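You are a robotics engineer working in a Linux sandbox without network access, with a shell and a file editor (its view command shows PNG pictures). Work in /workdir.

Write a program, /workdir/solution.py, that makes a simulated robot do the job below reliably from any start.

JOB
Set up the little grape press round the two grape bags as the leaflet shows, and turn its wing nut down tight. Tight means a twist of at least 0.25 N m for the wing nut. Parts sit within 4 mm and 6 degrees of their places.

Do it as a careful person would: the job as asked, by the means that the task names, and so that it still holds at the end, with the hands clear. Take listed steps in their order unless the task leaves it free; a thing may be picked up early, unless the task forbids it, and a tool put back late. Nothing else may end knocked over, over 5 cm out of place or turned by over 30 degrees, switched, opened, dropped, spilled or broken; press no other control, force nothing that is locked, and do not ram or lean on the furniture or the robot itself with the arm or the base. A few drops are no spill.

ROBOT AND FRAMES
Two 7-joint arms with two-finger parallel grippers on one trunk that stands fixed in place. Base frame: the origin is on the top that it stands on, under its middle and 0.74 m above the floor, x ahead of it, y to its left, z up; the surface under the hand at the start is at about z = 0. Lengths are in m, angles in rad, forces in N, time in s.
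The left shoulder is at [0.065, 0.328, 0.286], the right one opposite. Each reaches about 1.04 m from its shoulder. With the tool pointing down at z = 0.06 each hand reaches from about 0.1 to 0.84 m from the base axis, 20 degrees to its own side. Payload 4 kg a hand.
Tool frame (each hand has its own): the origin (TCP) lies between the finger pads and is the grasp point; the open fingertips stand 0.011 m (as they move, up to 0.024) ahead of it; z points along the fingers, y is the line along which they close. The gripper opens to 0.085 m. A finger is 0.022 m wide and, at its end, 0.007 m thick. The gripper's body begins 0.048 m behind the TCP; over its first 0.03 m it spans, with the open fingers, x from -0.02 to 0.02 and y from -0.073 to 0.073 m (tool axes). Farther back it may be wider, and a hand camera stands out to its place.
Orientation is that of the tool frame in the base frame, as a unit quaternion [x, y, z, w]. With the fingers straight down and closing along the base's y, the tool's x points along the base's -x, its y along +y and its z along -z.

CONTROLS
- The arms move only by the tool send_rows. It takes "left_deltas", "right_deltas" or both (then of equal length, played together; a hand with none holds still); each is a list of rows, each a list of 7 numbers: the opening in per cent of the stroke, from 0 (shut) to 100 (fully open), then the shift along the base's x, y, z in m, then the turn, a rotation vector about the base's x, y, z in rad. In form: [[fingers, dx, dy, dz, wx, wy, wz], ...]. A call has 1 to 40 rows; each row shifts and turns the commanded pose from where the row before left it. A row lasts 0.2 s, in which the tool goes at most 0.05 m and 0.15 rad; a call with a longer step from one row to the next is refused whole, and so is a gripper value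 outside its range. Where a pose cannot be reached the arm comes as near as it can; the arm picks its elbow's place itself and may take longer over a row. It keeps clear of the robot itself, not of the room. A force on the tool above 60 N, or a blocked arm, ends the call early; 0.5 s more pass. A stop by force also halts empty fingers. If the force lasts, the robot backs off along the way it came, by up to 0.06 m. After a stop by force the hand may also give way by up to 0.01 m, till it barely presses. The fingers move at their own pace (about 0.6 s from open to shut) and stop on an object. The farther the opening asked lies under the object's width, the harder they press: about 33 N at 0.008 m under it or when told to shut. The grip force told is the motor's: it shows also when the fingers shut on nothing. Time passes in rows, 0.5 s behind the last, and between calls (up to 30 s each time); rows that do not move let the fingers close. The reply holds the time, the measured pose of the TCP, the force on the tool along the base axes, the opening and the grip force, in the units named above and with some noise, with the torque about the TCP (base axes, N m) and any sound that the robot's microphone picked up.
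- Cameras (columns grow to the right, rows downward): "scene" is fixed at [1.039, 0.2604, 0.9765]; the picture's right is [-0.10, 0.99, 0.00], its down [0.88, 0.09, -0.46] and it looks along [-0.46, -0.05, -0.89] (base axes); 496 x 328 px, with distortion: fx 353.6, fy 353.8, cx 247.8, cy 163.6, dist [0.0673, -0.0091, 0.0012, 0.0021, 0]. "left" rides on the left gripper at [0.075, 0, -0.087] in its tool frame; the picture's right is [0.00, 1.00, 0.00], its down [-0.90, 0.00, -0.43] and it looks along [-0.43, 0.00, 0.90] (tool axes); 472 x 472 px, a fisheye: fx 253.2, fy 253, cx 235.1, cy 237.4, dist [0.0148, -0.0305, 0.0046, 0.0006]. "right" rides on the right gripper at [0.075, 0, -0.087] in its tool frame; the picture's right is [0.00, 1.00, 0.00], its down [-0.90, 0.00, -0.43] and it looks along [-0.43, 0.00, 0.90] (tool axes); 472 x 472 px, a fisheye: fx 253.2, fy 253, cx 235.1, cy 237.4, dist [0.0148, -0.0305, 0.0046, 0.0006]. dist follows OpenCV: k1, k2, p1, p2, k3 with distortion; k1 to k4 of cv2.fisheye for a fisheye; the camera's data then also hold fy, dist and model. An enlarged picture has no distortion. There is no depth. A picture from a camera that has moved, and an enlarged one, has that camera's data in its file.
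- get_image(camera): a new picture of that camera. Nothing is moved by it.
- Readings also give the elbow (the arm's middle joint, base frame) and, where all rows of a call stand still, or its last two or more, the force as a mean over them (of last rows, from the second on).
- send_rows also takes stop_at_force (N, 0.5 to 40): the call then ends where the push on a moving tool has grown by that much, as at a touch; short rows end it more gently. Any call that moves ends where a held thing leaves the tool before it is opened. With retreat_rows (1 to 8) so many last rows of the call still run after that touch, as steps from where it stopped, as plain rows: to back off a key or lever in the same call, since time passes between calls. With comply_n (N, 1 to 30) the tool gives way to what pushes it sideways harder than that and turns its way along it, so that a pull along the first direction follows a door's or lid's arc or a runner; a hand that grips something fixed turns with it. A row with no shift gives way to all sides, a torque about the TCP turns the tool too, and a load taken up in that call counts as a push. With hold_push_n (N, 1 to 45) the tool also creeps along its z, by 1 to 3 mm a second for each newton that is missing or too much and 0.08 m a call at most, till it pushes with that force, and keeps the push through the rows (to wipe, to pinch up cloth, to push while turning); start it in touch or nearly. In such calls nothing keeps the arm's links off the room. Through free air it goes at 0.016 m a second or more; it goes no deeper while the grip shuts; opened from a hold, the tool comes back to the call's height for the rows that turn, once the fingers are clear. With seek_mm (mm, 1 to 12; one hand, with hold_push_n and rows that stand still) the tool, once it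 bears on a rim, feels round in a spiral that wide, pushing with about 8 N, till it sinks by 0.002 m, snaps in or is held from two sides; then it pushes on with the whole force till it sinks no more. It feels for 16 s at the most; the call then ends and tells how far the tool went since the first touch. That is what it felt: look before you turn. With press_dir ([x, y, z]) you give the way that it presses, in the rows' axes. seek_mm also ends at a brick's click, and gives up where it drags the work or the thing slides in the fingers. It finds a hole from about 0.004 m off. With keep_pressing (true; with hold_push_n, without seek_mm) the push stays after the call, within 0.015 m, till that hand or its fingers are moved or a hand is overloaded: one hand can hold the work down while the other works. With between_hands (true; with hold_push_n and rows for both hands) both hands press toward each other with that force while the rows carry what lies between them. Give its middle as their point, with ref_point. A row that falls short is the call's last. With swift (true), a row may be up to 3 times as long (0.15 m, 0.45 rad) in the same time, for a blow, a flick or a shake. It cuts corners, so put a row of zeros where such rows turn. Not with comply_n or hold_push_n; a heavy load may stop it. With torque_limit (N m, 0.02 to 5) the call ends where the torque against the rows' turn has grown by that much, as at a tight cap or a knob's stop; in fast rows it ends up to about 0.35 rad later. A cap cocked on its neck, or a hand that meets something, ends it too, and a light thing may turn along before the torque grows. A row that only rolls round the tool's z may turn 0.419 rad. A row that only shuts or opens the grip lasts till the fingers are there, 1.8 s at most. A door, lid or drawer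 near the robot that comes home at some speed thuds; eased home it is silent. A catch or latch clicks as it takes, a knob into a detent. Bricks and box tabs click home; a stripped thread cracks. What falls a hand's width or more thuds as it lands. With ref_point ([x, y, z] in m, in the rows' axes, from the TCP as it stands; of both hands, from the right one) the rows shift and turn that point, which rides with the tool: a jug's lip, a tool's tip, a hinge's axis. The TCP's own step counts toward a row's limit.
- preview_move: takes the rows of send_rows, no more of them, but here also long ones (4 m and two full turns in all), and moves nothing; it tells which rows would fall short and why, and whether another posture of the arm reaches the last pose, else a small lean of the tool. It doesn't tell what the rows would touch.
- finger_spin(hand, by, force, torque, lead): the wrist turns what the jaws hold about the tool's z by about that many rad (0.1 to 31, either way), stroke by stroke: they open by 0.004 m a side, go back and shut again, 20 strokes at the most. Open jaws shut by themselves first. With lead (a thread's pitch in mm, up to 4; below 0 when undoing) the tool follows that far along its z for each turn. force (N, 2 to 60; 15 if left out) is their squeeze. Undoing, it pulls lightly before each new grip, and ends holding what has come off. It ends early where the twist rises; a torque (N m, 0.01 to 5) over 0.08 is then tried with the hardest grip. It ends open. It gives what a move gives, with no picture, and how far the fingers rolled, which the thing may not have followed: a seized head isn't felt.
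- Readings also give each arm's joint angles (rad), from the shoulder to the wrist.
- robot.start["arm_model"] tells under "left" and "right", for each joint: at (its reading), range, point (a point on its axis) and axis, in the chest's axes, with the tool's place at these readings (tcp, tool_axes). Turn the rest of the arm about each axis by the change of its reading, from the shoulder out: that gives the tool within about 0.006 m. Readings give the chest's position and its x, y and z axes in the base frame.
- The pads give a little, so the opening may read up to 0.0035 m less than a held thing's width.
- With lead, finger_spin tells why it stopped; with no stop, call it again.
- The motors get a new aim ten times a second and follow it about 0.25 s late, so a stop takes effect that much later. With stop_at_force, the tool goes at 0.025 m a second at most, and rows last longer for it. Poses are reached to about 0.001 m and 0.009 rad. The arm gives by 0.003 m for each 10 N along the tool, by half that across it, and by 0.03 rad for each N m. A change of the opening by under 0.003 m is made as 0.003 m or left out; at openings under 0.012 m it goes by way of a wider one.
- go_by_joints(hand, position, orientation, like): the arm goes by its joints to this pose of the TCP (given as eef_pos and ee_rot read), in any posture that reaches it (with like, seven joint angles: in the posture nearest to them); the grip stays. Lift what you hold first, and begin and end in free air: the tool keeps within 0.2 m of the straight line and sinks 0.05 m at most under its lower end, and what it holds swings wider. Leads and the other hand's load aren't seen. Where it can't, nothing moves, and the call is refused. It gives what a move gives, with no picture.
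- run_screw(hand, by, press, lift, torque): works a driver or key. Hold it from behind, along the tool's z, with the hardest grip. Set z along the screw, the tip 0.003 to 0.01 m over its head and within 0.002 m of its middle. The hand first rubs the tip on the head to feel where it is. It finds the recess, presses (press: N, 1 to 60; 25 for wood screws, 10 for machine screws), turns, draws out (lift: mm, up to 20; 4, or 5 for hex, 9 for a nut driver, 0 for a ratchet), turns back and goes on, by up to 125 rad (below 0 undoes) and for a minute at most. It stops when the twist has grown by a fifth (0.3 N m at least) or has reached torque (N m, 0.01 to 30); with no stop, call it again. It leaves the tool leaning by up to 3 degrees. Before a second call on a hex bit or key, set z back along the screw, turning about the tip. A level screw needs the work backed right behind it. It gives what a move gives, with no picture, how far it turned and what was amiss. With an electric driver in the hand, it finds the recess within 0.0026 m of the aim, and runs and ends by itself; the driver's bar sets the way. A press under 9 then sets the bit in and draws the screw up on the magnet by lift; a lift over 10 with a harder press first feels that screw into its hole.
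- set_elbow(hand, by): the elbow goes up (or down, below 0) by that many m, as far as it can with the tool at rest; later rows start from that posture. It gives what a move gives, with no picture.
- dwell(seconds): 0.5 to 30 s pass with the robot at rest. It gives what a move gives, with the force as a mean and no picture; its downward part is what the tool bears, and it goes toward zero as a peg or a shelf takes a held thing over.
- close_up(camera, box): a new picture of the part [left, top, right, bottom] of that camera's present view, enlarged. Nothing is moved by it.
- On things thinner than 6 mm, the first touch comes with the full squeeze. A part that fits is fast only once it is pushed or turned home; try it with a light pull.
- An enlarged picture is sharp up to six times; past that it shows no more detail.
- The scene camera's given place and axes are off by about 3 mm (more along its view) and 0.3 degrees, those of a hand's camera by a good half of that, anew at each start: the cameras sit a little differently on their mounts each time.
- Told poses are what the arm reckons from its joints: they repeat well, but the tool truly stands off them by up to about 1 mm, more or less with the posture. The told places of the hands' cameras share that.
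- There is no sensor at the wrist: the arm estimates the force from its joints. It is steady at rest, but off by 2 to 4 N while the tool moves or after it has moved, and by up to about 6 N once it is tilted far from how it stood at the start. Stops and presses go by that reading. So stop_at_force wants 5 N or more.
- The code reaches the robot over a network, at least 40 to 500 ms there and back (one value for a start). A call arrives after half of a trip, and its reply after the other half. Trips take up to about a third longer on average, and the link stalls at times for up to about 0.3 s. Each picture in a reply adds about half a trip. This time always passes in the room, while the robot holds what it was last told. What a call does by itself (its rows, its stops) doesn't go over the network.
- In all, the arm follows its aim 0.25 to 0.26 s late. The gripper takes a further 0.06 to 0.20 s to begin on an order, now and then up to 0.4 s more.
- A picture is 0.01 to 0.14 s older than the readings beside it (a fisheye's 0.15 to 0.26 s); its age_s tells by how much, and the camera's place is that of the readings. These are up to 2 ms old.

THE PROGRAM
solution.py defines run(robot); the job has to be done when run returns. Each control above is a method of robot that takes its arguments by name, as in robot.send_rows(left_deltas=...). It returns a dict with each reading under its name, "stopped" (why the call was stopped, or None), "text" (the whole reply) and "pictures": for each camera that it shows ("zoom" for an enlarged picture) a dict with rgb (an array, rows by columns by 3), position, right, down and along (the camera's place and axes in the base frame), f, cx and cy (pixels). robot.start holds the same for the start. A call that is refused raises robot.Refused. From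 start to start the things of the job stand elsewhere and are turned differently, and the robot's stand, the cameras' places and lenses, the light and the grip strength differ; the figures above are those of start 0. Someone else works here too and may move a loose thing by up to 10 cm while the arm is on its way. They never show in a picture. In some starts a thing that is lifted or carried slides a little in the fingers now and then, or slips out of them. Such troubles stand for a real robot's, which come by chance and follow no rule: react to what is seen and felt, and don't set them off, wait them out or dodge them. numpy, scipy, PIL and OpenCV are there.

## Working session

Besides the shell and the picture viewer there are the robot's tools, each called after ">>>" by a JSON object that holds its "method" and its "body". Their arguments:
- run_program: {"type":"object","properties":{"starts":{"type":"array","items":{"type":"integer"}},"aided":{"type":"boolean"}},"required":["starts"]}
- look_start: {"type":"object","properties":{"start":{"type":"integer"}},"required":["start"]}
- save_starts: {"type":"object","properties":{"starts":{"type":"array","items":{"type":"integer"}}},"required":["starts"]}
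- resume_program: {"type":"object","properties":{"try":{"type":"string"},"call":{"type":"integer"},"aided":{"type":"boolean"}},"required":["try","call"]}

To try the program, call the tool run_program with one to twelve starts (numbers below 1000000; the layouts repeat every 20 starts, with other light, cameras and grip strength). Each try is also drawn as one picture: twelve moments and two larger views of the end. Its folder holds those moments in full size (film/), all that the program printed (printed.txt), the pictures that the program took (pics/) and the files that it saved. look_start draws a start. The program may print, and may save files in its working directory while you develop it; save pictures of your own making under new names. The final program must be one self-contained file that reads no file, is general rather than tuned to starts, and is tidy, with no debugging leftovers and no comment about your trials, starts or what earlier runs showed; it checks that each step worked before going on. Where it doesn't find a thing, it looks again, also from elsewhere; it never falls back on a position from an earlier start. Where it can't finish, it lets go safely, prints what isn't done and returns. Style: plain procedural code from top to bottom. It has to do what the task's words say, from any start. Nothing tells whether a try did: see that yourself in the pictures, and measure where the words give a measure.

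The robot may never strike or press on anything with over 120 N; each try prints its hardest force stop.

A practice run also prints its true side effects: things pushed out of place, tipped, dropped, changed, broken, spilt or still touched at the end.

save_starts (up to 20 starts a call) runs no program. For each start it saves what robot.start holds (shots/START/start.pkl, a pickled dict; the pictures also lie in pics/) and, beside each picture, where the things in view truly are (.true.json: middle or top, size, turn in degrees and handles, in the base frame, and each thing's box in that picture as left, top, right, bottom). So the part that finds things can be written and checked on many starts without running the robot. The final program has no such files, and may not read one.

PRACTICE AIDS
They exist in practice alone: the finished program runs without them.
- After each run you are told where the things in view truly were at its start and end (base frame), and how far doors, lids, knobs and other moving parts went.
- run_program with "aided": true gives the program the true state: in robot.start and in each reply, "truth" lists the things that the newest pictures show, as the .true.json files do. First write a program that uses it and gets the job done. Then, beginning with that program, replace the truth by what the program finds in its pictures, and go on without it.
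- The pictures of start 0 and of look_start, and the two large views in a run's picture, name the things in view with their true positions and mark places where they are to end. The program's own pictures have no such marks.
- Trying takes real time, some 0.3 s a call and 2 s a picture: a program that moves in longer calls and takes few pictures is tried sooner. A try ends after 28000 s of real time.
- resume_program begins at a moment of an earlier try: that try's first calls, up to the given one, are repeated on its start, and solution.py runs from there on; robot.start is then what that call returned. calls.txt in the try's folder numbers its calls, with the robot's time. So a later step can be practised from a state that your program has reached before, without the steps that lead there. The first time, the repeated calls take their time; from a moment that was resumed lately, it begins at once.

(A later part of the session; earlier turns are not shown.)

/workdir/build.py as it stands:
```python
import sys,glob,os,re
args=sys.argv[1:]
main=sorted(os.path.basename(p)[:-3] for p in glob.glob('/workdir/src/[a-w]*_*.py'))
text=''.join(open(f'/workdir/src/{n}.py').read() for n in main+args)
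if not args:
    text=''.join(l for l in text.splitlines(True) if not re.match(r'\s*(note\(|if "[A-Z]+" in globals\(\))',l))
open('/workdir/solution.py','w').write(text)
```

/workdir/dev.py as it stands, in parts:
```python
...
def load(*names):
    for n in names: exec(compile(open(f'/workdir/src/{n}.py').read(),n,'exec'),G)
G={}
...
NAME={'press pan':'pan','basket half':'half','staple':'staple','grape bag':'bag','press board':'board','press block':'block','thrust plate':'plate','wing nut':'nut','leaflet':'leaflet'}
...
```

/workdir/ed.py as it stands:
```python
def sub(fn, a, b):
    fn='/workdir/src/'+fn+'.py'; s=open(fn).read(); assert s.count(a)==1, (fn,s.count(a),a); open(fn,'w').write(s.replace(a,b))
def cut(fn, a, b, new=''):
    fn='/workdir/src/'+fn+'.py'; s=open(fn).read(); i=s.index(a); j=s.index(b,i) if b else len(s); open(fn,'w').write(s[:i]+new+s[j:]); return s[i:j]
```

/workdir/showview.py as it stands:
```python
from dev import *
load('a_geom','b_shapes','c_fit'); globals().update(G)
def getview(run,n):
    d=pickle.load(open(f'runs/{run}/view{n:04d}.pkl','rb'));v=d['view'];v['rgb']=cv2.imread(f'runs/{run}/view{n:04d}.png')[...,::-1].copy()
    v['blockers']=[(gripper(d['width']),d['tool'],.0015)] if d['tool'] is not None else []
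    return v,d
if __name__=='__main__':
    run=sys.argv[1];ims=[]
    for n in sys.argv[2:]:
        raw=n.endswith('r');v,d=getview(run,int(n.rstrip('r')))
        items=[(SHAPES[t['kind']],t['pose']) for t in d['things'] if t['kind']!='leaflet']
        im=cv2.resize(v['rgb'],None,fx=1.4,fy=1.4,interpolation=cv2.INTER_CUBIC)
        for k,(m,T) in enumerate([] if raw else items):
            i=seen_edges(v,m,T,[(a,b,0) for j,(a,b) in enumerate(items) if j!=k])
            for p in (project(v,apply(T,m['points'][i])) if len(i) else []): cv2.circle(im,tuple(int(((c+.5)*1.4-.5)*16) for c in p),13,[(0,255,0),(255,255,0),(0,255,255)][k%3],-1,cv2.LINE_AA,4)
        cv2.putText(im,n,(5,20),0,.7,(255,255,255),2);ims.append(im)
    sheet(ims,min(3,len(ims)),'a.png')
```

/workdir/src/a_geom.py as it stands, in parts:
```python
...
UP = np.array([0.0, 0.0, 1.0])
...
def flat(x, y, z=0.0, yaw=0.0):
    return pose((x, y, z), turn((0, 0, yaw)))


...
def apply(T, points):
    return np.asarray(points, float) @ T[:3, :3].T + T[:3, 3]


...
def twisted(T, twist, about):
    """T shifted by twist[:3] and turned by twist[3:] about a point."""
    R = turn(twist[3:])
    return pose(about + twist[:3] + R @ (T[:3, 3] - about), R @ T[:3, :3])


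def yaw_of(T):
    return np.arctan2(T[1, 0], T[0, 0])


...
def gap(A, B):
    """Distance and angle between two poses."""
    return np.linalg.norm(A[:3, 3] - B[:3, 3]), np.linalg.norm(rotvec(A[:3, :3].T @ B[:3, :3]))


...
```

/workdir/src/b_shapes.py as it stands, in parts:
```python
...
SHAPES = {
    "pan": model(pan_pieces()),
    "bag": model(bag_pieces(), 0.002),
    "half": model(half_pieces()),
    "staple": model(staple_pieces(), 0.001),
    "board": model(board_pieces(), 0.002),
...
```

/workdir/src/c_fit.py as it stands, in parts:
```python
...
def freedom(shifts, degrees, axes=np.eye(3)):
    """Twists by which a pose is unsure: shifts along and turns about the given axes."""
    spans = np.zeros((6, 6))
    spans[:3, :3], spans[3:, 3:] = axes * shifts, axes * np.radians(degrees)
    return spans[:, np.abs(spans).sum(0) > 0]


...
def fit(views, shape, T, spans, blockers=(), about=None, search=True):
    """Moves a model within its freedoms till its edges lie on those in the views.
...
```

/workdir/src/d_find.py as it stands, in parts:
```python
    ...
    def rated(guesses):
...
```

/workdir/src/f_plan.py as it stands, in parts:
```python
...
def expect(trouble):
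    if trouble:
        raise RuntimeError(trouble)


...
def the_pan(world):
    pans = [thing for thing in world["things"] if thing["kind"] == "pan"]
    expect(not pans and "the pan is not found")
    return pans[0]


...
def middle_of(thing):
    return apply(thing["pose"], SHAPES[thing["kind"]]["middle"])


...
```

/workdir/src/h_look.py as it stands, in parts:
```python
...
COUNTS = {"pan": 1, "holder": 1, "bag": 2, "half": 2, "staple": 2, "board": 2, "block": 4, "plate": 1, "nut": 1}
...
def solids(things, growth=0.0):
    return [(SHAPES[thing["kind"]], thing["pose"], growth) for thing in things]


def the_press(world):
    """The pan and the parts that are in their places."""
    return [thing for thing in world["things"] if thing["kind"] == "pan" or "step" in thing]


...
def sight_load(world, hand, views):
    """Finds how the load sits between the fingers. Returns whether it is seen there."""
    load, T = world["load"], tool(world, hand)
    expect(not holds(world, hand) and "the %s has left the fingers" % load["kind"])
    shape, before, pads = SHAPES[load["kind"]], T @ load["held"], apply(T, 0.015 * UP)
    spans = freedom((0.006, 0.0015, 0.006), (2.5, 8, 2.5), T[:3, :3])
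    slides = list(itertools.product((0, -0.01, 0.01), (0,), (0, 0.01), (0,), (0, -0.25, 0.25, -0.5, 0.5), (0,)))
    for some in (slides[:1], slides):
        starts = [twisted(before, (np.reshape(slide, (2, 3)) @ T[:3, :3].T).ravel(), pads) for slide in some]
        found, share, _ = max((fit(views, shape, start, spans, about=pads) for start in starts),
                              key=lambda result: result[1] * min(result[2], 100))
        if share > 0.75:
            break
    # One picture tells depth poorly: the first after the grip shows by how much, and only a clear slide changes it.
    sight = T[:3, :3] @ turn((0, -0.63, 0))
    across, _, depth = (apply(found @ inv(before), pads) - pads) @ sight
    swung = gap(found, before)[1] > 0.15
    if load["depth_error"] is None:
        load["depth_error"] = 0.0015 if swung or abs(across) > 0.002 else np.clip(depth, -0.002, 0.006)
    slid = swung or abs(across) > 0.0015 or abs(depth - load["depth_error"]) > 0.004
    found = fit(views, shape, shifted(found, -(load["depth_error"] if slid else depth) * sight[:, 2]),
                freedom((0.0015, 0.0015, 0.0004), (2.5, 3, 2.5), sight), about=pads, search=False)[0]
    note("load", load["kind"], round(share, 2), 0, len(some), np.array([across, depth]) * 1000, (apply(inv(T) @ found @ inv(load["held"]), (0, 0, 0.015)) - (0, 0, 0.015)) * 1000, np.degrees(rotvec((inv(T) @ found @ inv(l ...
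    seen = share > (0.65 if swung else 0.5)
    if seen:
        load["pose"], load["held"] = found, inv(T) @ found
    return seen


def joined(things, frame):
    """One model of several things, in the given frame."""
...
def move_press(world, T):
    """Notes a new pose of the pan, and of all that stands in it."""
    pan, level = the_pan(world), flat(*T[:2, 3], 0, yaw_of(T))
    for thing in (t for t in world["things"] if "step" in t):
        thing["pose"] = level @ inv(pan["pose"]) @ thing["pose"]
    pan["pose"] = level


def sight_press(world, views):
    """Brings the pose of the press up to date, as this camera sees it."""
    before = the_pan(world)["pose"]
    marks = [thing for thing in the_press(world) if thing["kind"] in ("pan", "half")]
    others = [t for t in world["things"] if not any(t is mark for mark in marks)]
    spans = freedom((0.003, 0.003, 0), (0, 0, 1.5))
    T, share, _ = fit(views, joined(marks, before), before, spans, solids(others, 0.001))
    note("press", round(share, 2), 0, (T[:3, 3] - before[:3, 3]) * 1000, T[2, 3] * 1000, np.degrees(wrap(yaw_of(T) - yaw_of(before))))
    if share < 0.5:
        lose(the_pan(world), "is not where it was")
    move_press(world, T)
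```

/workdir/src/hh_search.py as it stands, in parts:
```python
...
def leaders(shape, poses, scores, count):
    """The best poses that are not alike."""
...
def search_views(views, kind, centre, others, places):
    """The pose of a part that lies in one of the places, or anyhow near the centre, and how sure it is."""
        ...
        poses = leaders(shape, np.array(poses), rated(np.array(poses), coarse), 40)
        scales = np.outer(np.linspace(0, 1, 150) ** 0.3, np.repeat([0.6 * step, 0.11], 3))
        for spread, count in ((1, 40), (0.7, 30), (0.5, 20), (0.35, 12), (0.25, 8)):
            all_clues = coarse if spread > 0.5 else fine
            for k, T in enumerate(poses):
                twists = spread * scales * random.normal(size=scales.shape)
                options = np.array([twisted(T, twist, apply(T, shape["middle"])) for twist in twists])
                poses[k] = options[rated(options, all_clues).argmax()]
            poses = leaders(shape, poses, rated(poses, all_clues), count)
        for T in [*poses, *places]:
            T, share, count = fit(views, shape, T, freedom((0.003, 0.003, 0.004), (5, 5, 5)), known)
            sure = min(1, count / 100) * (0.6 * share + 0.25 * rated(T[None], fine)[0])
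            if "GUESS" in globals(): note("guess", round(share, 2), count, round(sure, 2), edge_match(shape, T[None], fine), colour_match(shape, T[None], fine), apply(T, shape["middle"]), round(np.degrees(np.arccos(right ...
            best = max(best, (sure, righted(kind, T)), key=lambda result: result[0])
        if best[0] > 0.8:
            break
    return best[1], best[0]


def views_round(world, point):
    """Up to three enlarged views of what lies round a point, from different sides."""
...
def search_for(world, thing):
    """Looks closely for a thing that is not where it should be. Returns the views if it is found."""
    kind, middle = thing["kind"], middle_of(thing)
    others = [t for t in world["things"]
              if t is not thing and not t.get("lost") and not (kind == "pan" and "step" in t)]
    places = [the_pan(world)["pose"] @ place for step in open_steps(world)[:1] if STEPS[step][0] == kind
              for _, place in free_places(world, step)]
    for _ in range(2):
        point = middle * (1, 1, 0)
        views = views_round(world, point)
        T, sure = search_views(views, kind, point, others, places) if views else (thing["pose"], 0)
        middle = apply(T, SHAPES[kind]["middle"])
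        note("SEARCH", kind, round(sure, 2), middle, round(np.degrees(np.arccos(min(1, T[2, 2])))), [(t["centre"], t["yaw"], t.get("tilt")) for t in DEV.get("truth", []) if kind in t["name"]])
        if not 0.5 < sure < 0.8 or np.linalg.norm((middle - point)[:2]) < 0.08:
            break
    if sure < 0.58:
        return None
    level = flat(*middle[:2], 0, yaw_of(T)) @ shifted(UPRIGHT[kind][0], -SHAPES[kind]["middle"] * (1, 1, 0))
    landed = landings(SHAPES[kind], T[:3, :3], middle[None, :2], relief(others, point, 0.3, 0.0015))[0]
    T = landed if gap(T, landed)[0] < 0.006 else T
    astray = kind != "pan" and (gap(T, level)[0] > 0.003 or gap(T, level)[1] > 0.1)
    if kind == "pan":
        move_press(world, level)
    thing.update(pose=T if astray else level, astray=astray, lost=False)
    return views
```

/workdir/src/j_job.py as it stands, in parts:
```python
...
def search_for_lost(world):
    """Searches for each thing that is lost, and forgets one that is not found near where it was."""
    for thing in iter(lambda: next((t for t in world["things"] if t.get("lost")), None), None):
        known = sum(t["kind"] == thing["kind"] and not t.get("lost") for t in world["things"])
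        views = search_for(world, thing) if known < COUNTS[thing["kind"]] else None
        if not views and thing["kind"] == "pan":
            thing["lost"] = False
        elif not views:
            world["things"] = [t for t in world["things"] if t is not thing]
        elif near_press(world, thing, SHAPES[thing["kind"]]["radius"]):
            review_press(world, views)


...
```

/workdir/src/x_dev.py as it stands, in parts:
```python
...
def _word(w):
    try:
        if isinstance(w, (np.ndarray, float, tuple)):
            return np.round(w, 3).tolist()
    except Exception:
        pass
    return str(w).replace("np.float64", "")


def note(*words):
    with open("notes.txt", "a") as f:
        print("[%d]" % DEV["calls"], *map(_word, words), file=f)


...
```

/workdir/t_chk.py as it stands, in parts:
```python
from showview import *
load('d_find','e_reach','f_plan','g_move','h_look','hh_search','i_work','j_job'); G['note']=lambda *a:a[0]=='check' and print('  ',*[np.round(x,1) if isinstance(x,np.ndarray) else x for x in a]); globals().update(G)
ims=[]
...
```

```bash
cd /workdir && cat > t_sl2.py <<'E'
from showview import *
import re
load('d_find','e_reach','f_plan','g_move','h_look');G['note']=lambda *a:None; globals().update(G)
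np.set_printoptions(precision=1,suppress=True,linewidth=160)
for f in sorted(glob.glob('runs/04*/notes.txt')+glob.glob('runs/03[3-9]*/notes.txt')):
    run=f.split('/')[1]
    for l in open(f):
        m=re.match(r'\[(\d+)\] load (\w+) ([\d.]+) 0 30 ',l)
        if not m: continue
        n,kind=int(m[1]),m[2]
        try: v,d=getview(run,n)
        except Exception: continue
        if not d['truth'] or not any(d['load']): continue
        th=[t for t,x in zip(d['things'],d['load']) if x][0]
        T=d['tool'];shape=SHAPES[kind];before=T@th['held'];pads=apply(T,.015*UP)
        tr=[t for t in d['truth'] if NAME.get(t['name'])==kind]
        if not tr: continue
        tr=min(tr,key=lambda t:np.linalg.norm(np.array(t['centre'])-apply(before,shape['middle'])))
        spans = freedom((0.006, 0.0015, 0.006), (2.5, 8, 2.5), T[:3, :3])
        slides = list(itertools.product((0, -0.01, 0.01), (0,), (0, 0.01,0.02), (0,), (0, -0.25, 0.25, -0.5, 0.5), (0,)))
        res=[fit([v],shape,twisted(before,(np.reshape(s,(2,3))@T[:3,:3].T).ravel(),pads),spans,about=pads) for s in slides]
        out=[]
        for name,ok,pen in (('old',lambda s:s[2]<.015,0),('z',lambda s:True,0),('z+pen',lambda s:True,.1)):
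            F,share,c=max((r for r,s in zip(res,slides) if ok(s)),key=lambda r:r[1]*min(r[2],100)/100-pen*gap(r[0],before)[1])
            out.append('%s %.2f e%4.1f tilt %2.0f'%(name,share,1000*np.linalg.norm(apply(F,shape['middle'])-tr['centre']),np.degrees(np.arccos(min(1,F[2,2])))))
        print(run,n,kind,'true tilt',tr.get('tilt'),'|',' | '.join(out),flush=True)
E
timeout 560 python t_sl2.py
```

```text
033_start125 74 bag true tilt 2 | old 1.00 e 0.6 tilt  1 | z 1.00 e 0.6 tilt  1 | z+pen 1.00 e 0.6 tilt  0
033_start141 88 half true tilt 1 | old 0.80 e 1.5 tilt  1 | z 0.80 e 1.5 tilt  1 | z+pen 0.80 e 1.5 tilt  1
033_start142 90 half true tilt 1 | old 0.71 e 0.8 tilt  1 | z 0.71 e 0.8 tilt  1 | z+pen 0.71 e 0.8 tilt  1
033_start142 93 half true tilt 1 | old 0.69 e 0.9 tilt  1 | z 0.69 e 0.9 tilt  1 | z+pen 0.69 e 0.9 tilt  1
033_start142 139 half true tilt 1 | old 0.63 e 3.1 tilt  1 | z 0.63 e 3.1 tilt  1 | z+pen 0.63 e 3.1 tilt  1
033_start142 245 block true tilt 1 | old 1.00 e 5.0 tilt  2 | z 1.00 e 5.0 tilt  2 | z+pen 1.00 e 5.0 tilt  2
033_start143 116 half true tilt 1 | old 0.71 e 2.0 tilt  1 | z 0.71 e 2.0 tilt  1 | z+pen 0.71 e 2.0 tilt  1
033_start143 119 half true tilt 0 | old 0.69 e 1.4 tilt  0 | z 0.69 e 1.4 tilt  0 | z+pen 0.69 e 1.4 tilt  0
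034_start126 71 bag true tilt 3 | old 0.67 e21.3 tilt 11 | z 0.92 e 1.3 tilt  4 | z+pen 0.92 e 1.3 tilt  4
034_start150 262 staple true tilt 16 | old 1.00 e 1.7 tilt 16 | z 1.00 e 1.7 tilt 16 | z+pen 1.00 e 4.0 tilt 16
034_start150 337 board true tilt 3 | old 0.95 e 1.4 tilt  5 | z 0.95 e 1.4 tilt  5 | z+pen 0.95 e 1.4 tilt  5
035_start147 189 board true tilt 2 | old 1.00 e 2.5 tilt  1 | z 1.00 e 2.5 tilt  1 | z+pen 1.00 e 2.4 tilt  1
035_start151 86 half true tilt 1 | old 0.74 e 1.0 tilt  1 | z 0.74 e 1.0 tilt  1 | z+pen 0.74 e 1.0 tilt  1
035_start152 212 block true tilt 0 | old 0.99 e 3.6 tilt  1 | z 1.00 e 5.1 tilt  2 | z+pen 1.00 e 5.1 tilt  2
035_start154 211 block true tilt 1 | old 1.00 e 5.1 tilt  3 | z 1.00 e 5.1 tilt  3 | z+pen 1.00 e 5.1 tilt  3
035_start156 150 half true tilt 1 | old 0.75 e 0.8 tilt  1 | z 0.75 e 0.8 tilt  1 | z+pen 0.75 e 0.8 tilt  1
035_start158 111 half true tilt 1 | old 0.70 e 1.2 tilt  1 | z 0.70 e 1.2 tilt  1 | z+pen 0.70 e 1.2 tilt  1
035_start158 115 half true tilt 3 | old 0.69 e 1.8 tilt  3 | z 0.69 e 1.8 tilt  3 | z+pen 0.69 e 1.8 tilt  3
035_start159 90 half true tilt 1 | old 0.71 e 1.1 tilt  1 | z 0.71 e 1.1 tilt  1 | z+pen 0.71 e 1.1 tilt  1
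035_start159 94 half true tilt 2 | old 0.73 e 1.4 tilt  2 | z 0.73 e 1.4 tilt  2 | z+pen 0.73 e 1.4 tilt  2
035_start159 114 half true tilt 0 | old 0.73 e 2.0 tilt  0 | z 0.73 e 2.0 tilt  0 | z+pen 0.73 e 2.0 tilt  0
038_start166 92 half true tilt 0 | old 0.74 e 1.4 tilt  0 | z 0.74 e 1.4 tilt  0 | z+pen 0.74 e 1.4 tilt  0
038_start166 113 half true tilt 0 | old 0.74 e 1.4 tilt  0 | z 0.74 e 1.4 tilt  0 | z+pen 0.74 e 1.4 tilt  0
039_start157 238 bag true tilt 93 | old 0.78 e11.8 tilt 85 | z 1.00 e 3.1 tilt 85 | z+pen 1.00 e 3.1 tilt 85
039_start157 241 bag true tilt 142 | old 0.97 e 1.6 tilt 37 | z 0.97 e 1.6 tilt 37 | z+pen 0.97 e 1.6 tilt 37
039_start157 1502 bag true tilt 93 | old 1.00 e 2.6 tilt 86 | z 1.00 e 2.6 tilt 86 | z+pen 1.00 e 2.6 tilt 86
039_start163 131 half true tilt 1 | old 0.71 e 1.4 tilt  1 | z 0.71 e 1.4 tilt  1 | z+pen 0.71 e 1.4 tilt  1
039_start163 135 half true tilt 0 | old 0.71 e 1.7 tilt  0 | z 0.71 e 1.7 tilt  0 | z+pen 0.71 e 1.7 tilt  0
039_start163 276 board true tilt 154 | old 0.46 e14.2 tilt 145 | z 0.44 e17.8 tilt 144 | z+pen 0.44 e17.8 tilt 144
039_start166 124 half true tilt 1 | old 0.74 e 2.0 tilt  1 | z 0.74 e 2.0 tilt  1 | z+pen 0.74 e 2.0 tilt  1
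039_start166 129 half true tilt 0 | old 0.74 e 1.3 tilt  0 | z 0.74 e 1.3 tilt  0 | z+pen 0.74 e 1.3 tilt  0
039_start166 161 half true tilt 1 | old 0.74 e 2.0 tilt  1 | z 0.74 e 2.0 tilt  1 | z+pen 0.74 e 2.0 tilt  1
039_start166 164 half true tilt 0 | old 0.70 e 1.0 tilt  0 | z 0.70 e 1.0 tilt  0 | z+pen 0.70 e 1.0 tilt  0
039_start166 265 board true tilt 151 | old 0.91 e 6.6 tilt 149 | z 0.91 e 6.6 tilt 149 | z+pen 0.91 e 6.6 tilt 149
039_start166 502 nut true tilt 90 | old 0.81 e 1.2 tilt 90 | z 0.81 e 1.2 tilt 90 | z+pen 0.81 e 1.2 tilt 90
041_start157 332 plate true tilt 145 | old 0.60 e 9.3 tilt 144 | z 0.70 e10.8 tilt 145 | z+pen 0.70 e10.8 tilt 145
041_start157 335 plate true tilt 56 | old 0.51 e31.0 tilt 52 | z 0.55 e19.7 tilt 53 | z+pen 0.54 e21.4 tilt 53
041_start161 145 bag true tilt 97 | old 0.71 e11.0 tilt 101 | z 0.71 e11.0 tilt 101 | z+pen 0.67 e 6.4 tilt 101
041_start161 148 bag true tilt 166 | old 0.74 e 6.7 tilt 31 | z 0.74 e 6.7 tilt 31 | z+pen 0.74 e 6.7 tilt 31
041_start161 370 bag true tilt 141 | old 0.74 e11.1 tilt 39 | z 0.74 e11.1 tilt 39 | z+pen 0.74 e11.1 tilt 39
044_start109 112 half true tilt 2 | old 0.74 e 1.0 tilt  2 | z 0.74 e 1.0 tilt  2 | z+pen 0.74 e 1.0 tilt  2
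044_start125 93 half true tilt 1 | old 0.73 e 1.7 tilt  1 | z 0.73 e 1.7 tilt  1 | z+pen 0.73 e 1.7 tilt  1
044_start125 96 half true tilt 0 | old 0.75 e 0.8 tilt  0 | z 0.75 e 0.8 tilt  0 | z+pen 0.75 e 0.8 tilt  0
044_start125 116 half true tilt 0 | old 0.75 e 1.5 tilt  0 | z 0.75 e 1.5 tilt  0 | z+pen 0.75 e 1.5 tilt  0
044_start156 88 half true tilt 1 | old 0.73 e 1.3 tilt  1 | z 0.73 e 1.3 tilt  1 | z+pen 0.73 e 1.3 tilt  1
044_start156 92 half true tilt 1 | old 0.67 e 1.3 tilt  1 | z 0.67 e 1.3 tilt  1 | z+pen 0.67 e 1.3 tilt  1
044_start156 108 half true tilt 2 | old 0.69 e 1.4 tilt  2 | z 0.69 e 1.4 tilt  2 | z+pen 0.69 e 1.4 tilt  2
044_start156 112 half true tilt 6 | old 0.72 e 1.8 tilt  6 | z 0.72 e 1.8 tilt  6 | z+pen 0.72 e 1.8 tilt  6
044_start160 50 bag true tilt 4 | old 0.99 e 1.4 tilt 22 | z 0.92 e 2.0 tilt 13 | z+pen 0.92 e 2.0 tilt 13
044_start160 146 half true tilt 0 | old 0.75 e 1.5 tilt  0 | z 0.75 e 1.5 tilt  0 | z+pen 0.75 e 1.5 tilt  0
044_start160 152 half true tilt 1 | old 0.74 e 2.3 tilt  1 | z 0.74 e 2.3 tilt  1 | z+pen 0.74 e 2.3 tilt  1
044_start160 248 half true tilt 1 | old 0.80 e 1.6 tilt  1 | z 0.80 e 1.6 tilt  1 | z+pen 0.80 e 1.6 tilt  1
044_start160 263 half true tilt 2 | old 0.74 e 1.5 tilt  2 | z 0.74 e 1.5 tilt  2 | z+pen 0.74 e 1.5 tilt  2
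044_start160 409 bag true tilt 0 | old 0.91 e 1.5 tilt 39 | z 0.91 e 1.5 tilt 39 | z+pen 0.91 e 1.5 tilt 39
044_start163 123 half true tilt 1 | old 0.71 e 0.9 tilt  1 | z 0.71 e 0.9 tilt  1 | z+pen 0.71 e 0.9 tilt  1
044_start163 126 half true tilt 4 | old 0.69 e 1.7 tilt  4 | z 0.69 e 1.7 tilt  4 | z+pen 0.69 e 1.7 tilt  4
044_start163 143 half true tilt 1 | old 0.72 e 1.5 tilt  1 | z 0.72 e 1.5 tilt  1 | z+pen 0.72 e 1.5 tilt  1
044_start163 146 half true tilt 0 | old 0.71 e 1.2 tilt  0 | z 0.71 e 1.2 tilt  0 | z+pen 0.71 e 1.2 tilt  0
044_start165 90 half true tilt 1 | old 0.71 e 1.0 tilt  1 | z 0.71 e 1.0 tilt  1 | z+pen 0.71 e 1.0 tilt  1
044_start165 108 half true tilt 1 | old 0.73 e 0.6 tilt  1 | z 0.73 e 0.6 tilt  1 | z+pen 0.73 e 0.6 tilt  1
044_start165 112 half true tilt 1 | old 0.71 e 1.2 tilt  1 | z 0.71 e 1.2 tilt  1 | z+pen 0.71 e 1.2 tilt  1
044_start165 146 half true tilt 1 | old 0.74 e 0.7 tilt  1 | z 0.74 e 0.7 tilt  1 | z+pen 0.74 e 0.7 tilt  1
044_start165 151 half true tilt 0 | old 0.70 e 1.0 tilt  0 | z 0.70 e 1.0 tilt  0 | z+pen 0.70 e 1.0 tilt  0
044_start165 334 block true tilt 5 | old 1.00 e 2.7 tilt  6 | z 1.00 e 2.7 tilt  6 | z+pen 1.00 e 2.7 tilt  6
044_start168 54 bag true tilt 3 | old 0.68 e 6.6 tilt 13 | z 0.68 e 6.6 tilt 13 | z+pen 0.68 e 6.6 tilt 13
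044_start168 123 half true tilt 0 | old 0.72 e 0.8 tilt  0 | z 0.72 e 0.8 tilt  0 | z+pen 0.72 e 0.8 tilt  0
044_start168 284 block true tilt 14 | old 0.80 e 7.6 tilt  6 | z 0.80 e 7.6 tilt  6 | z+pen 0.80 e 7.6 tilt  6
```

```bash
cd /workdir && cat > t_sl3.py <<'E'
from showview import *
import re
load('d_find','e_reach','f_plan','g_move','h_look');G['note']=lambda *a:None; globals().update(G)
np.set_printoptions(precision=1,suppress=True,linewidth=160)
for run,n in (('044_start160',50),('044_start160',409),('044_start168',54),('034_start126',71),('033_start125',74),('039_start157',241),('041_start161',148),('041_start161',370)):
        kind='bag';v,d=getview(run,n)
        th=[t for t,x in zip(d['things'],d['load']) if x][0]
        T=d['tool'];shape=SHAPES[kind];before=T@th['held'];pads=apply(T,.015*UP)
        tr=[t for t in d['truth'] if NAME.get(t['name'])==kind]
        tr=min(tr,key=lambda t:np.linalg.norm(np.array(t['centre'])-apply(before,shape['middle'])))
        print(run,n,'true tilt',tr.get('tilt'),'slide in tool',1000*(np.array(tr['centre'])-apply(before,shape['middle']))@T[:3,:3],'w',d['width'],'before tilt %.0f'%np.degrees(np.arccos(min(1,before[2,2]))))
        spans = freedom((0.006, 0.0015, 0.006), (2.5, 8, 2.5), T[:3, :3])
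        for sw in (0,-.25,.25,-.5,.5):
            slides = list(itertools.product((0, -0.01, 0.01), (0,), (0, 0.01,0.02), (0,), (sw,), (0,)))
            res=[fit([v],shape,twisted(before,(np.reshape(s,(2,3))@T[:3,:3].T).ravel(),pads),spans,about=pads) for s in slides]
            F,share,c=max(res,key=lambda r:r[1]*min(r[2],60))
            print('    %5.2f %.2f n%d e%4.1f tilt %2.0f'%(sw,share,c,1000*np.linalg.norm(apply(F,shape['middle'])-tr['centre']),np.degrees(np.arccos(min(1,F[2,2])))))
E
timeout 560 python t_sl3.py
```

```text
044_start160 50 true tilt 4 slide in tool [-5.1  1.  24.9] w 0.0281 before tilt 0
     0.00 1.00 n82 e 0.7 tilt  4
    -0.25 0.97 n88 e 1.3 tilt 23
     0.25 1.00 n82 e 0.5 tilt  6
    -0.50 0.99 n88 e 1.4 tilt 22
     0.50 0.76 n99 e 5.0 tilt 20
044_start160 409 true tilt 0 slide in tool [-8.8 -0.6 19.8] w 0.0331 before tilt 0
     0.00 1.00 n81 e 1.5 tilt  0
    -0.25 0.95 n81 e 3.4 tilt 10
     0.25 0.98 n81 e 1.5 tilt  4
    -0.50 0.96 n90 e 2.7 tilt 26
     0.50 0.75 n99 e 2.2 tilt 19
044_start168 54 true tilt 3 slide in tool [0.4 0.2 3.9] w 0.0376 before tilt 0
     0.00 0.69 n94 e 7.0 tilt  3
    -0.25 0.69 n97 e 7.7 tilt 13
     0.25 0.68 n109 e 6.6 tilt 13
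    -0.50 0.62 n99 e10.3 tilt 23
     0.50 0.58 n118 e 7.1 tilt 27
034_start126 71 true tilt 3 slide in tool [ 1.   1.7 26.1] w 0.0264 before tilt 0
     0.00 0.92 n65 e 1.3 tilt  4
    -0.25 0.70 n61 e 9.4 tilt 13
     0.25 0.86 n64 e 2.3 tilt  5
    -0.50 0.66 n64 e16.0 tilt 26
     0.50 0.57 n79 e 6.7 tilt 30
033_start125 74 true tilt 2 slide in tool [ 1.4 -0.5  2.1] w 0.0384 before tilt 0
     0.00 1.00 n101 e 0.6 tilt  1
    -0.25 0.81 n104 e 5.5 tilt 15
     0.25 1.00 n100 e 0.9 tilt  3
    -0.50 0.79 n106 e 5.1 tilt 22
     0.50 0.74 n117 e 2.7 tilt 20
039_start157 241 true tilt 142 slide in tool [ 6.4 -1.2 11.8] w 0.0505 before tilt 37
     0.00 0.65 n100 e 9.5 tilt 37
    -0.25 0.60 n77 e13.5 tilt 38
     0.25 0.77 n102 e10.4 tilt 39
    -0.50 0.57 n81 e16.6 tilt 38
     0.50 0.98 n95 e 1.6 tilt 37
041_start161 148 true tilt 166 slide in tool [ 2.5 -2.1 -8.7] w 0.0555 before tilt 30
     0.00 0.64 n128 e 6.1 tilt 31
    -0.25 0.56 n122 e 8.9 tilt 31
     0.25 0.65 n133 e 5.1 tilt 31
    -0.50 0.53 n122 e 7.2 tilt 29
     0.50 0.74 n133 e 6.7 tilt 31
041_start161 370 true tilt 141 slide in tool [-0.3  0.9 -0.8] w 0.05 before tilt 39
     0.00 0.68 n85 e 8.1 tilt 39
    -0.25 0.71 n82 e 8.8 tilt 39
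     0.25 0.74 n93 e11.1 tilt 39
    -0.50 0.73 n67 e12.4 tilt 39
     0.50 0.33 n61 e32.5 tilt 39
```

```bash
cd /workdir && cp -r src bak/src_n && python - <<'E'
from ed import *
sub('h_look','''(0,), (0, 0.01), (0,), (0, -0.25, 0.25, -0.5, 0.5), (0,)))''','''(0,), (0, 0.01, 0.02), (0,), (0, -0.25, 0.25, -0.5, 0.5), (0,)))''')
sub('h_look','''key=lambda result: result[1] * min(result[2], 100))
        if share > 0.75''','''key=lambda result: result[1] * min(result[2] / 60, 1) - 0.1 * gap(result[0], before)[1])
        if share > 0.75''')
sub('hh_search','''            poses = leaders(shape, poses, rated(poses, all_clues), count)
        for T in [*poses, *places]:''','''            poses = leaders(shape, poses, rated(poses, all_clues), count)
        if kind == "pan":
            poses = [*poses, *(flat(*poses[0][:2, 3], 0, yaw) for yaw in np.radians(np.arange(0, 360, 6)))]
        for T in [*poses, *places]:''')
E
sed -i "s/('z+pen',lambda s:True,.1)/('z+pen',lambda s:True,.1),('new',lambda s:True,.1)/; s/r\[1\]\*min(r\[2\],100)\/100/r[1]*min(r[2]\/(60 if name=='new' else 100),1)/; s/if not m: continue/if not m or m[2]=='half': continue/" t_sl2.py
timeout 280 python t_sl2.py | sed 's/| z .*| new/| new/' > /tmp/a.txt &
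cat > t_pan2.py <<'E'
from showview import *
import re
load('d_find','e_reach','f_plan','g_move','h_look','hh_search');G['note']=lambda *a:None; globals().update(G)
np.set_printoptions(precision=3,suppress=True,linewidth=160)
for f in sorted(glob.glob('runs/04*/notes.txt')+glob.glob('runs/03[3-9]*/notes.txt'))[::-1]:
    run=f.split('/')[1]
    for l in open(f):
        m=re.match(r'\[(\d+)\] SEARCH pan (.*)',l)
        if not m: continue
        n=int(m[1]);ns=[k for k in range(n,n-12,-1) if glob.glob(f'runs/{run}/view{k:04d}.pkl')][:3]
        vs=[getview(run,k) for k in ns];vs=[x for x in vs if x[0].get('model')!='fisheye'];d=vs[0][1];views=[x[0] for x in vs]
        th=[t for t in d['things'] if t['kind']=='pan'][0];t0=time.time()
        T,sure=search_views(views,'pan',middle_of(th)*(1,1,0),[t for t in d['things'] if t is not th and 'step' not in t and not t.get('lost')],[])
        print(run,n,'%.2f'%sure,apply(T,SHAPES['pan']['middle']),'%.1f'%np.degrees(yaw_of(T)),'%.0fs'%(time.time()-t0),'| was',m[2][:90],flush=True)
E
timeout 500 python t_pan2.py; wait; cat /tmp/a.txt
```

```text
044_start165 348 0.49 [0.414 0.134 0.12 ] 146.5 25s | was 0.41 [0.404, 0.145, 0.113] 8 [([0.399, 0.136, 0.105], -132.0, 0)]
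044_start160 93 0.90 [0.425 0.158 0.119] 49.4 28s | was 0.79 [0.428, 0.168, 0.119] 0 [([0.424, 0.157, 0.105], 49.0, 0)]
044_start160 176 0.89 [0.425 0.158 0.119] 49.3 17s | was 0.74 [0.403, 0.168, 0.119] 0 [([0.424, 0.157, 0.105], 49.0, 0)]
044_start160 281 0.82 [0.425 0.158 0.119] 51.5 14s | was 0.75 [0.403, 0.166, 0.119] 0 [([0.424, 0.157, 0.105], 49.0, 0)]
044_start160 384 0.89 [0.425 0.158 0.119] 49.2 13s | was 0.78 [0.428, 0.168, 0.119] 0 [([0.424, 0.157, 0.105], 49.0, 0)]
044_start160 459 0.91 [0.425 0.158 0.12 ] 49.3 13s | was 0.79 [0.415, 0.154, 0.12] 0 [([0.424, 0.157, 0.105], 49.0, 0)]
044_start160 543 0.90 [0.425 0.158 0.119] 49.2 14s | was 0.84 [0.406, 0.174, 0.119] 0 [([0.424, 0.157, 0.105], 49.0, 0)]
035_start159 251 0.48 [0.441 0.15  0.119] 42.1 14s | was 0.41 [0.444, 0.166, 0.101] 1 [([0.442, 0.151, 0.105], 45.0, 0)]
033_start125 74 bag true tilt 2 | old 1.00 e 0.6 tilt  1 | new 1.00 e 0.6 tilt  0
033_start142 245 block true tilt 1 | old 1.00 e 5.0 tilt  2 | new 1.00 e 5.0 tilt  2
034_start126 71 bag true tilt 3 | old 0.67 e21.3 tilt 11 | new 0.92 e 1.3 tilt  4
034_start150 262 staple true tilt 16 | old 1.00 e 1.7 tilt 16 | new 1.00 e 4.0 tilt 16
034_start150 337 board true tilt 3 | old 0.95 e 1.4 tilt  5 | new 0.95 e 1.4 tilt  5
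035_start147 189 board true tilt 2 | old 1.00 e 2.5 tilt  1 | new 1.00 e 2.4 tilt  1
035_start152 212 block true tilt 0 | old 0.99 e 3.6 tilt  1 | new 1.00 e 5.1 tilt  2
035_start154 211 block true tilt 1 | old 1.00 e 5.1 tilt  3 | new 1.00 e 5.1 tilt  3
039_start157 238 bag true tilt 93 | old 0.78 e11.8 tilt 85 | new 1.00 e 3.1 tilt 85
039_start157 241 bag true tilt 142 | old 0.97 e 1.6 tilt 37 | new 0.98 e 1.6 tilt 37
039_start157 1502 bag true tilt 93 | old 1.00 e 2.6 tilt 86 | new 1.00 e 2.6 tilt 86
039_start163 276 board true tilt 154 | old 0.46 e14.2 tilt 145 | new 0.62 e28.9 tilt 145
039_start166 265 board true tilt 151 | old 0.91 e 6.6 tilt 149 | new 0.91 e 6.6 tilt 149
039_start166 502 nut true tilt 90 | old 0.81 e 1.2 tilt 90 | new 0.81 e 1.2 tilt 90
041_start157 332 plate true tilt 145 | old 0.60 e 9.3 tilt 144 | new 0.70 e10.8 tilt 145
041_start157 335 plate true tilt 56 | old 0.51 e31.0 tilt 52 | new 0.54 e21.4 tilt 53
041_start161 145 bag true tilt 97 | old 0.71 e11.0 tilt 101 | new 0.67 e 6.4 tilt 101
041_start161 148 bag true tilt 166 | old 0.74 e 6.7 tilt 31 | new 0.74 e 6.7 tilt 31
041_start161 370 bag true tilt 141 | old 0.74 e11.1 tilt 39 | new 0.74 e11.1 tilt 39
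044_start160 50 bag true tilt 4 | old 0.99 e 1.4 tilt 22 | new 1.00 e 0.7 tilt  4
044_start160 409 bag true tilt 0 | old 0.91 e 1.5 tilt 39 | new 1.00 e 1.5 tilt  0
044_start165 334 block true tilt 5 | old 1.00 e 2.7 tilt  6 | new 1.00 e 2.7 tilt  6
044_start168 54 bag true tilt 3 | old 0.68 e 6.6 tilt 13 | new 0.69 e 7.0 tilt  3
044_start168 284 block true tilt 14 | old 0.80 e 7.6 tilt  6 | new 0.80 e 7.6 tilt  6
```

```bash
cd /workdir && python - <<'E'
from ed import *
sub('hh_search','''        if kind == "pan":
            poses = [*poses, *(flat(*poses[0][:2, 3], 0, yaw) for yaw in np.radians(np.arange(0, 360, 6)))]
''','')
E
cat > t_pan3.py <<'E'
from showview import *
import re
load('d_find','e_reach','f_plan','g_move','h_look','hh_search');G['note']=lambda *a:None; globals().update(G)
np.set_printoptions(precision=3,suppress=True,linewidth=160)
for run,n in (('044_start165',348),('035_start159',251),('044_start160',93),('044_start160',281),('044_start160',543)):
        ns=[k for k in range(n,n-12,-1) if glob.glob(f'runs/{run}/view{k:04d}.pkl')][:3]
        vs=[getview(run,k) for k in ns];vs=[x for x in vs if x[0].get('model')!='fisheye'];d=vs[0][1];views=[x[0] for x in vs]
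        th=[t for t in d['things'] if t['kind']=='pan'][0];t0=time.time()
        world={'things':d['things']};others=[t for t in d['things'] if t is not th and 'step' not in t and not t.get('lost')]
        T,sure=search_views(views,'pan',middle_of(th)*(1,1,0),others,[])
        print(run,n,'%.2f'%sure,T[:3,3],th['pose'][:2,3],'%.1f'%np.degrees(yaw_of(th['pose'])),[t['kind'] for t in the_press(world)],'%.0fs'%(time.time()-t0),flush=True)
        press=joined(the_press(world),th['pose']);spans=freedom((0.003,0.003,0),(0,0,4));t0=time.time()
        r=fit(views,press,th['pose'],spans,solids(others,.001));print('   present %.2f'%r[1],r[2])
        R=sorted((fit(views,press,flat(*T[:2,3],0,yaw),spans,solids(others,.001)) for yaw in np.radians(np.arange(0,360,6))),key=lambda r:-r[1])
        print('   ',[(round(r[1],2),round(np.degrees(yaw_of(r[0])))) for r in R[:7]],R[0][0][:2,3],'%.0fs'%(time.time()-t0))
E
timeout 560 python t_pan3.py | sed 's/np.float64//g'
```

```text
044_start165 348 0.41 [ 0.414  0.125 -0.005] [0.409 0.127] -133.2 ['bag', 'bag', 'block', 'board', 'block', 'pan', 'block', 'board', 'half', 'staple', 'staple', 'half'] 4s
   present 0.79 5796
    [((0.46), -23), ((0.44), -136), ((0.43), -128), ((0.42), -130), ((0.42), -119), ((0.41), 43), ((0.4), 53)] [0.41  0.128] 25s
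035_start159 251 0.41 [ 0.434  0.156 -0.018] [0.433 0.159] 46.3 ['bag', 'bag', 'board', 'pan', 'staple', 'staple', 'half', 'board', 'half'] 4s
   present 0.79 6006
    [((0.79), 45), ((0.79), 45), ((0.7), -135), ((0.7), -135), ((0.66), 63), ((0.65), 63), ((0.64), 28)] [0.434 0.159] 24s
044_start160 93 0.79 [ 0.415  0.166 -0.   ] [0.415 0.166] 49.1 ['pan'] 4s
   present 0.96 2295
    [((0.96), 49), ((0.87), 52), ((0.87), -131), ((0.83), -128), ((0.79), 179), ((0.79), -1), ((0.77), 96)] [0.415 0.166] 8s
044_start160 281 0.75 [ 0.415  0.166 -0.   ] [0.415 0.166] -95.5 ['bag', 'bag', 'pan'] 3s
   present 0.75 2599
    [((0.84), 49), ((0.77), -131), ((0.75), -96), ((0.75), 84), ((0.74), 52), ((0.72), -89), ((0.72), 91)] [0.415 0.166] 9s
044_start160 543 0.84 [ 0.415  0.166 -0.   ] [0.415 0.167] -0.6 ['bag', 'bag', 'pan'] 4s
   present 0.83 2569
    [((0.85), 49), ((0.83), -1), ((0.82), -1), ((0.78), 179), ((0.78), -131), ((0.75), 52), ((0.74), -128)] [0.415 0.166] 9s
```

```bash
cd /workdir && python - <<'E'
from ed import *
sub('hh_search','''    others = [t for t in world["things"]
              if t is not thing and not t.get("lost") and not (kind == "pan" and "step" in t)]
''','''    others = [t for t in world["things"] if t is not thing and not t.get("lost")]
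''')
sub('hh_search','''    astray = kind != "pan" and (gap(T, level)[0] > 0.003 or gap(T, level)[1] > 0.1)
    if kind == "pan":
        move_press(world, level)
    thing.update(pose=T if astray else level, astray=astray, lost=False)
    return views
''','''    astray = gap(T, level)[0] > 0.003 or gap(T, level)[1] > 0.1
    thing.update(pose=T if astray else level, astray=astray, lost=False)
    return views


def search_for_press(world):
    """Looks closely at the press, and finds how it stands in case it has moved. Returns the views."""
    pan, before = the_pan(world), the_pan(world)["pose"]
    views = views_round(world, before[:3, 3])
    expect(not views and "the press cannot be looked at")
    others = [t for t in world["things"] if t is not pan and "step" not in t and not t.get("lost")]
    spot = search_views(views, "pan", before[:3, 3], others, [])[0][:2, 3]
    starts = [before, *(flat(*spot, 0, yaw) for yaw in np.radians(np.arange(0, 360, 6)))]
    press, spans = joined(the_press(world), before), freedom((0.006, 0.006, 0), (0, 0, 4))
    T, share, _ = max((fit(views, press, start, spans, solids(others, 0.001)) for start in starts),
                      key=lambda result: result[1])
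    note("SEARCH pan", round(share, 2), T[:2, 3], np.degrees(yaw_of(T)), "was", before[:2, 3], np.degrees(yaw_of(before)))
    if share > 0.6:
        move_press(world, T)
    pan["lost"] = False
    return views
''')
sub('j_job','''        known = sum(t["kind"] == thing["kind"] and not t.get("lost") for t in world["things"])
        views = search_for(world, thing) if known < COUNTS[thing["kind"]] else None
        if not views and thing["kind"] == "pan":
            thing["lost"] = False
        elif not views:
''','''        known = sum(t["kind"] == thing["kind"] and not t.get("lost") for t in world["things"])
        if thing["kind"] == "pan":
            views = search_for_press(world)
        else:
            views = search_for(world, thing) if known < COUNTS[thing["kind"]] else None
        if not views:
''')
E
cat > t_pan4.py <<'E'
from showview import *
load('d_find','e_reach','f_plan','g_move','h_look','hh_search');G['note']=print; globals().update(G)
np.set_printoptions(precision=3,suppress=True,linewidth=160)
for run,n in (('044_start165',348),('035_start159',251),('044_start160',93),('044_start160',281)):
  for off in (0,1):
        ns=[k for k in range(n,n-12,-1) if glob.glob(f'runs/{run}/view{k:04d}.pkl')][:3]
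        vs=[getview(run,k) for k in ns];vs=[x for x in vs if x[0].get('model')!='fisheye'];d=vs[0][1];views=[x[0] for x in vs]
        world={'things':d['things']};G['views_round']=lambda w,p:views;t0=time.time()
        if off: move_press(world,the_pan(world)['pose']@flat(.04,-.03,0,.4))
        search_for_press(world);print('     %.0fs'%(time.time()-t0),flush=True)
E
timeout 560 python t_pan4.py; cat src/g_move.py
```

```text
SEARCH pan 0.79 [0.408 0.129] -132.12209698043182 was [0.409 0.127] -133.2101436501235
     29s
SEARCH pan 0.79 [0.408 0.129] -132.13237841338494 was [0.36  0.119] -110.29183184489057
     29s
SEARCH pan 0.79 [0.434 0.159] 45.40443860653575 was [0.433 0.159] 46.34001080910125
     29s
SEARCH pan 0.79 [0.434 0.159] 45.397685875947296 was [0.482 0.168] 69.25832261433418
     29s
SEARCH pan 0.96 [0.415 0.166] 49.43782674232273 was [0.415 0.166] 49.05863757649129
     13s
SEARCH pan 0.96 [0.415 0.166] 49.44563145299599 was [0.464 0.176] 71.97694938172421
     13s
SEARCH pan 0.84 [0.415 0.166] 49.32474243797695 was [0.415 0.166] -95.53863718514542
     14s
SEARCH pan 0.84 [0.415 0.166] 49.32435918101136 was [0.381 0.129] -72.6203253799125
     15s


# ---------------------------------------------------------------- moving the arms

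JOINT_SIGNS = {"left": np.array([-1, 1, 1, 1, 1, 1, 1]), "right": np.array([1, 1, -1, 1, -1, 1, -1])}
PARKED = {"left": np.array([1.3, 0.32, 0.42, 0, 0, 0]), "right": np.array([-1.3, 0.32, 0.42, 0, 0, 0])}
STRETCHED = np.array([0, 0.45, 0.42, 0, -1.3, 0])


def tool(world, hand):
    reading = world["reading"]
    return pose(reading[hand + "_eef_pos"], Rotation.from_quat(reading[hand + "_ee_rot"]).as_matrix())


def jaw_width(world, hand):
    return world["reading"][hand + "_gripper_width"]


def joints(world, hand):
    return world["reading"][hand + "_joint angles"] * JOINT_SIGNS[hand]


def holds(world, hand):
    return world["opening"][hand] == 0 and jaw_width(world, hand) > 0.004


def play(world, hand, steps, **options):
    """Plays steps of six numbers at the hand's present opening. Returns why they were stopped, or None."""
    rows = [[100 * world["opening"][hand] / STROKE, *map(float, step)] for step in steps]
    for first in range(0, len(rows), 40):
        world["reading"] = world["robot"].send_rows(**{hand + "_deltas": rows[first:first + 40]}, **options)
        if world["reading"]["stopped"]:
            return world["reading"]["stopped"]
    return None


def set_jaws(world, hand, width):
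    world["opening"][hand] = float(np.clip(width, 0, STROKE))
    play(world, hand, np.zeros((3, 6)))


def steps_between(A, B):
    return np.c_[B[:, :3, 3] - A[:, :3, 3], rotvec(B[:, :3, :3] @ A[:, :3, :3].transpose(0, 2, 1))]


def steps_along(poses, stride, eased=True):
    """Steps through the poses, none longer than the stride."""
    poses = np.array(poses)
    steps = steps_between(poses[:-1], poses[1:])
    lengths = np.maximum(np.linalg.norm(steps[:, :3], axis=1), np.linalg.norm(steps[:, 3:], axis=1) / 3)
    marks = np.r_[0, np.cumsum(lengths + 1e-9)]
    if marks[-1] < 1e-5:
        return np.zeros((0, 6))
    share = np.linspace(0, 1, int((1.5 if eased else 1) * marks[-1] / stride) + 2)
    at = np.minimum(marks[-1] * (share * share * (3 - 2 * share) if eased else share), marks[-1])
    path = np.tile(np.eye(4), (len(at), 1, 1))
    path[:, :3, :3] = Slerp(marks, Rotation.from_matrix(poses[:, :3, :3]))(at).as_matrix()
    path[:, :3, 3] = np.c_[tuple(np.interp(at, marks, poses[:, k, 3]) for k in range(3))]
    return steps_between(path[:-1], path[1:])


def glide(world, hand, *goals, stride=0.012):
    """Straight moves through free air."""
    poses = [tool(world, hand), *goals]
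    return play(world, hand, np.concatenate([steps_along(leg, stride) for leg in zip(poses, poses[1:])]
                                            + [np.zeros((1, 6))]))


def feel(world, hand, goals, force):
    """A slow move through the goals that ends at a touch."""
    return play(world, hand, steps_along([tool(world, hand), *goals], 0.004, False), stop_at_force=force)


def go_by_joints(world, hand, stance):
    T = poses_of(hand, stance)[0]
    world["reading"] = world["robot"].go_by_joints(
        hand=hand, position=T[:3, 3].tolist(), orientation=Rotation.from_matrix(T[:3, :3]).as_quat().tolist(),
        like=(joints_of(stance[None])[0] * JOINT_SIGNS[hand]).tolist())


def keep_posture(world, hand, goal):
    """Brings an elbow that has wandered sideways back up; high over the table, the arm goes on by its joints."""
    stances = stances_of(hand, [tool(world, hand), goal])
    wanted = joints_of(stances)[0]
    if stances[:, 2].min() > 0.38 and not world["load"] and np.abs(joints(world, hand) - wanted).max() > 0.6:
        succeeds(world, 1, go_by_joints, hand, stances[1])
    elif world["reading"][hand + "_elbow"][2] < SHOULDERS[hand][2] + UPPER_ARM * np.cos(wanted[1]) - 0.015:
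        world["reading"] = world["robot"].set_elbow(hand=hand, by=0.3)
    note("posture", joints(world, hand) - wanted)


def standing(world):
    """The things that are not in a hand."""
    return [thing for thing in world["things"] if thing is not world["load"]]


def back_off(world, hand, body):
    """Draws a hand or its load away from a post that it is close to. Returns whether it was."""
    offsets = (apply(tool(world, hand), body)[:, None, :2] - POSTS).reshape(-1, 2)
    nearest = offsets[np.linalg.norm(offsets, axis=1).argmin()]
    lack = 0.085 - np.linalg.norm(nearest)
    if lack > 0.005:
        feel(world, hand, [shifted(tool(world, hand), np.r_[lack * unit(nearest), 0])], 8)
    return lack > 0.005


def travel(world, hand, goal):
    """Takes the tool over everything to the goal, once the other hand is out of the way."""
    other = HANDS[hand == "left"]
    if world["busy"] == other:
        park(world, other)
    world["busy"] = hand
    fingers, load = skin(gripper(max(jaw_width(world, hand), world["opening"][hand])))[::3], np.zeros((0, 3))
    if world["load"]:
        load = apply(world["load"]["held"], skin(SHAPES[world["load"]["kind"]])[::3])
    ground, table = whole_relief(standing(world)), table_top(world["bare"])
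    route = find_route(hand, tool(world, hand), goal, fingers, load, ground, table)
    if route is None and back_off(world, hand, np.r_[fingers, load]):
        route = find_route(hand, tool(world, hand), goal, fingers, load, ground, table)
    expect(route is None and "no free way for the %s hand" % hand)
    stride = 0.03 if world["load"] else 0.048
    expect(play(world, hand, np.concatenate([steps_along(leg, stride) for leg in route] + [np.zeros((1, 6))])))
    note("joints", hand, np.array(world["reading"][hand + "_joint angles"]) * JOINT_SIGNS[hand] - joints_of(stances_of(hand, goal))[0])
    keep_posture(world, hand, goal)
    short, angle = gap(tool(world, hand), goal)
    if short > 0.01 or angle > 0.06:
        glide(world, hand, above(hand, tool(world, hand), 0.04))
        raise RuntimeError("the %s hand fell short of its goal" % hand)


def park(world, hand):
    """Takes the hand up and out to the side. A wrist that has flipped over is stretched out to turn it back."""
    travel(world, hand, poses_of(hand, PARKED[hand])[0])
    for stance in (STRETCHED, PARKED[hand]) if joints(world, hand)[5] < 0 else ():
        travel(world, hand, poses_of(hand, stance)[0])


def unfold(world):
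    """Lifts both hands and brings the arms into the elbow-up posture, out at the sides."""
    for hand in HANDS:
        glide(world, hand, above(hand, tool(world, hand), 0.41 - tool(world, hand)[2, 3]), stride=0.04)
    for hand in HANDS:
        go_by_joints(world, hand, PARKED[hand])
    world["busy"] = None
```

```bash
cd /workdir && python - <<'E'
from ed import *
sub('hh_search','''    views = views_round(world, before[:3, 3])
    expect''','''    views, pan["lost"] = views_round(world, before[:3, 3]), False
    expect''')
sub('hh_search','''        move_press(world, T)
    pan["lost"] = False
    return views''','''        move_press(world, T)
    return views''')
E
python build.py && python lint.py; cp solution.py bak/final_3.py; wc solution.py; grep -n "note(\|DEV\|GUESS" solution.py
```

```text
lines 2268 long []
unused top ['run'] twice set()
  2268  14733 116032 solution.py
```

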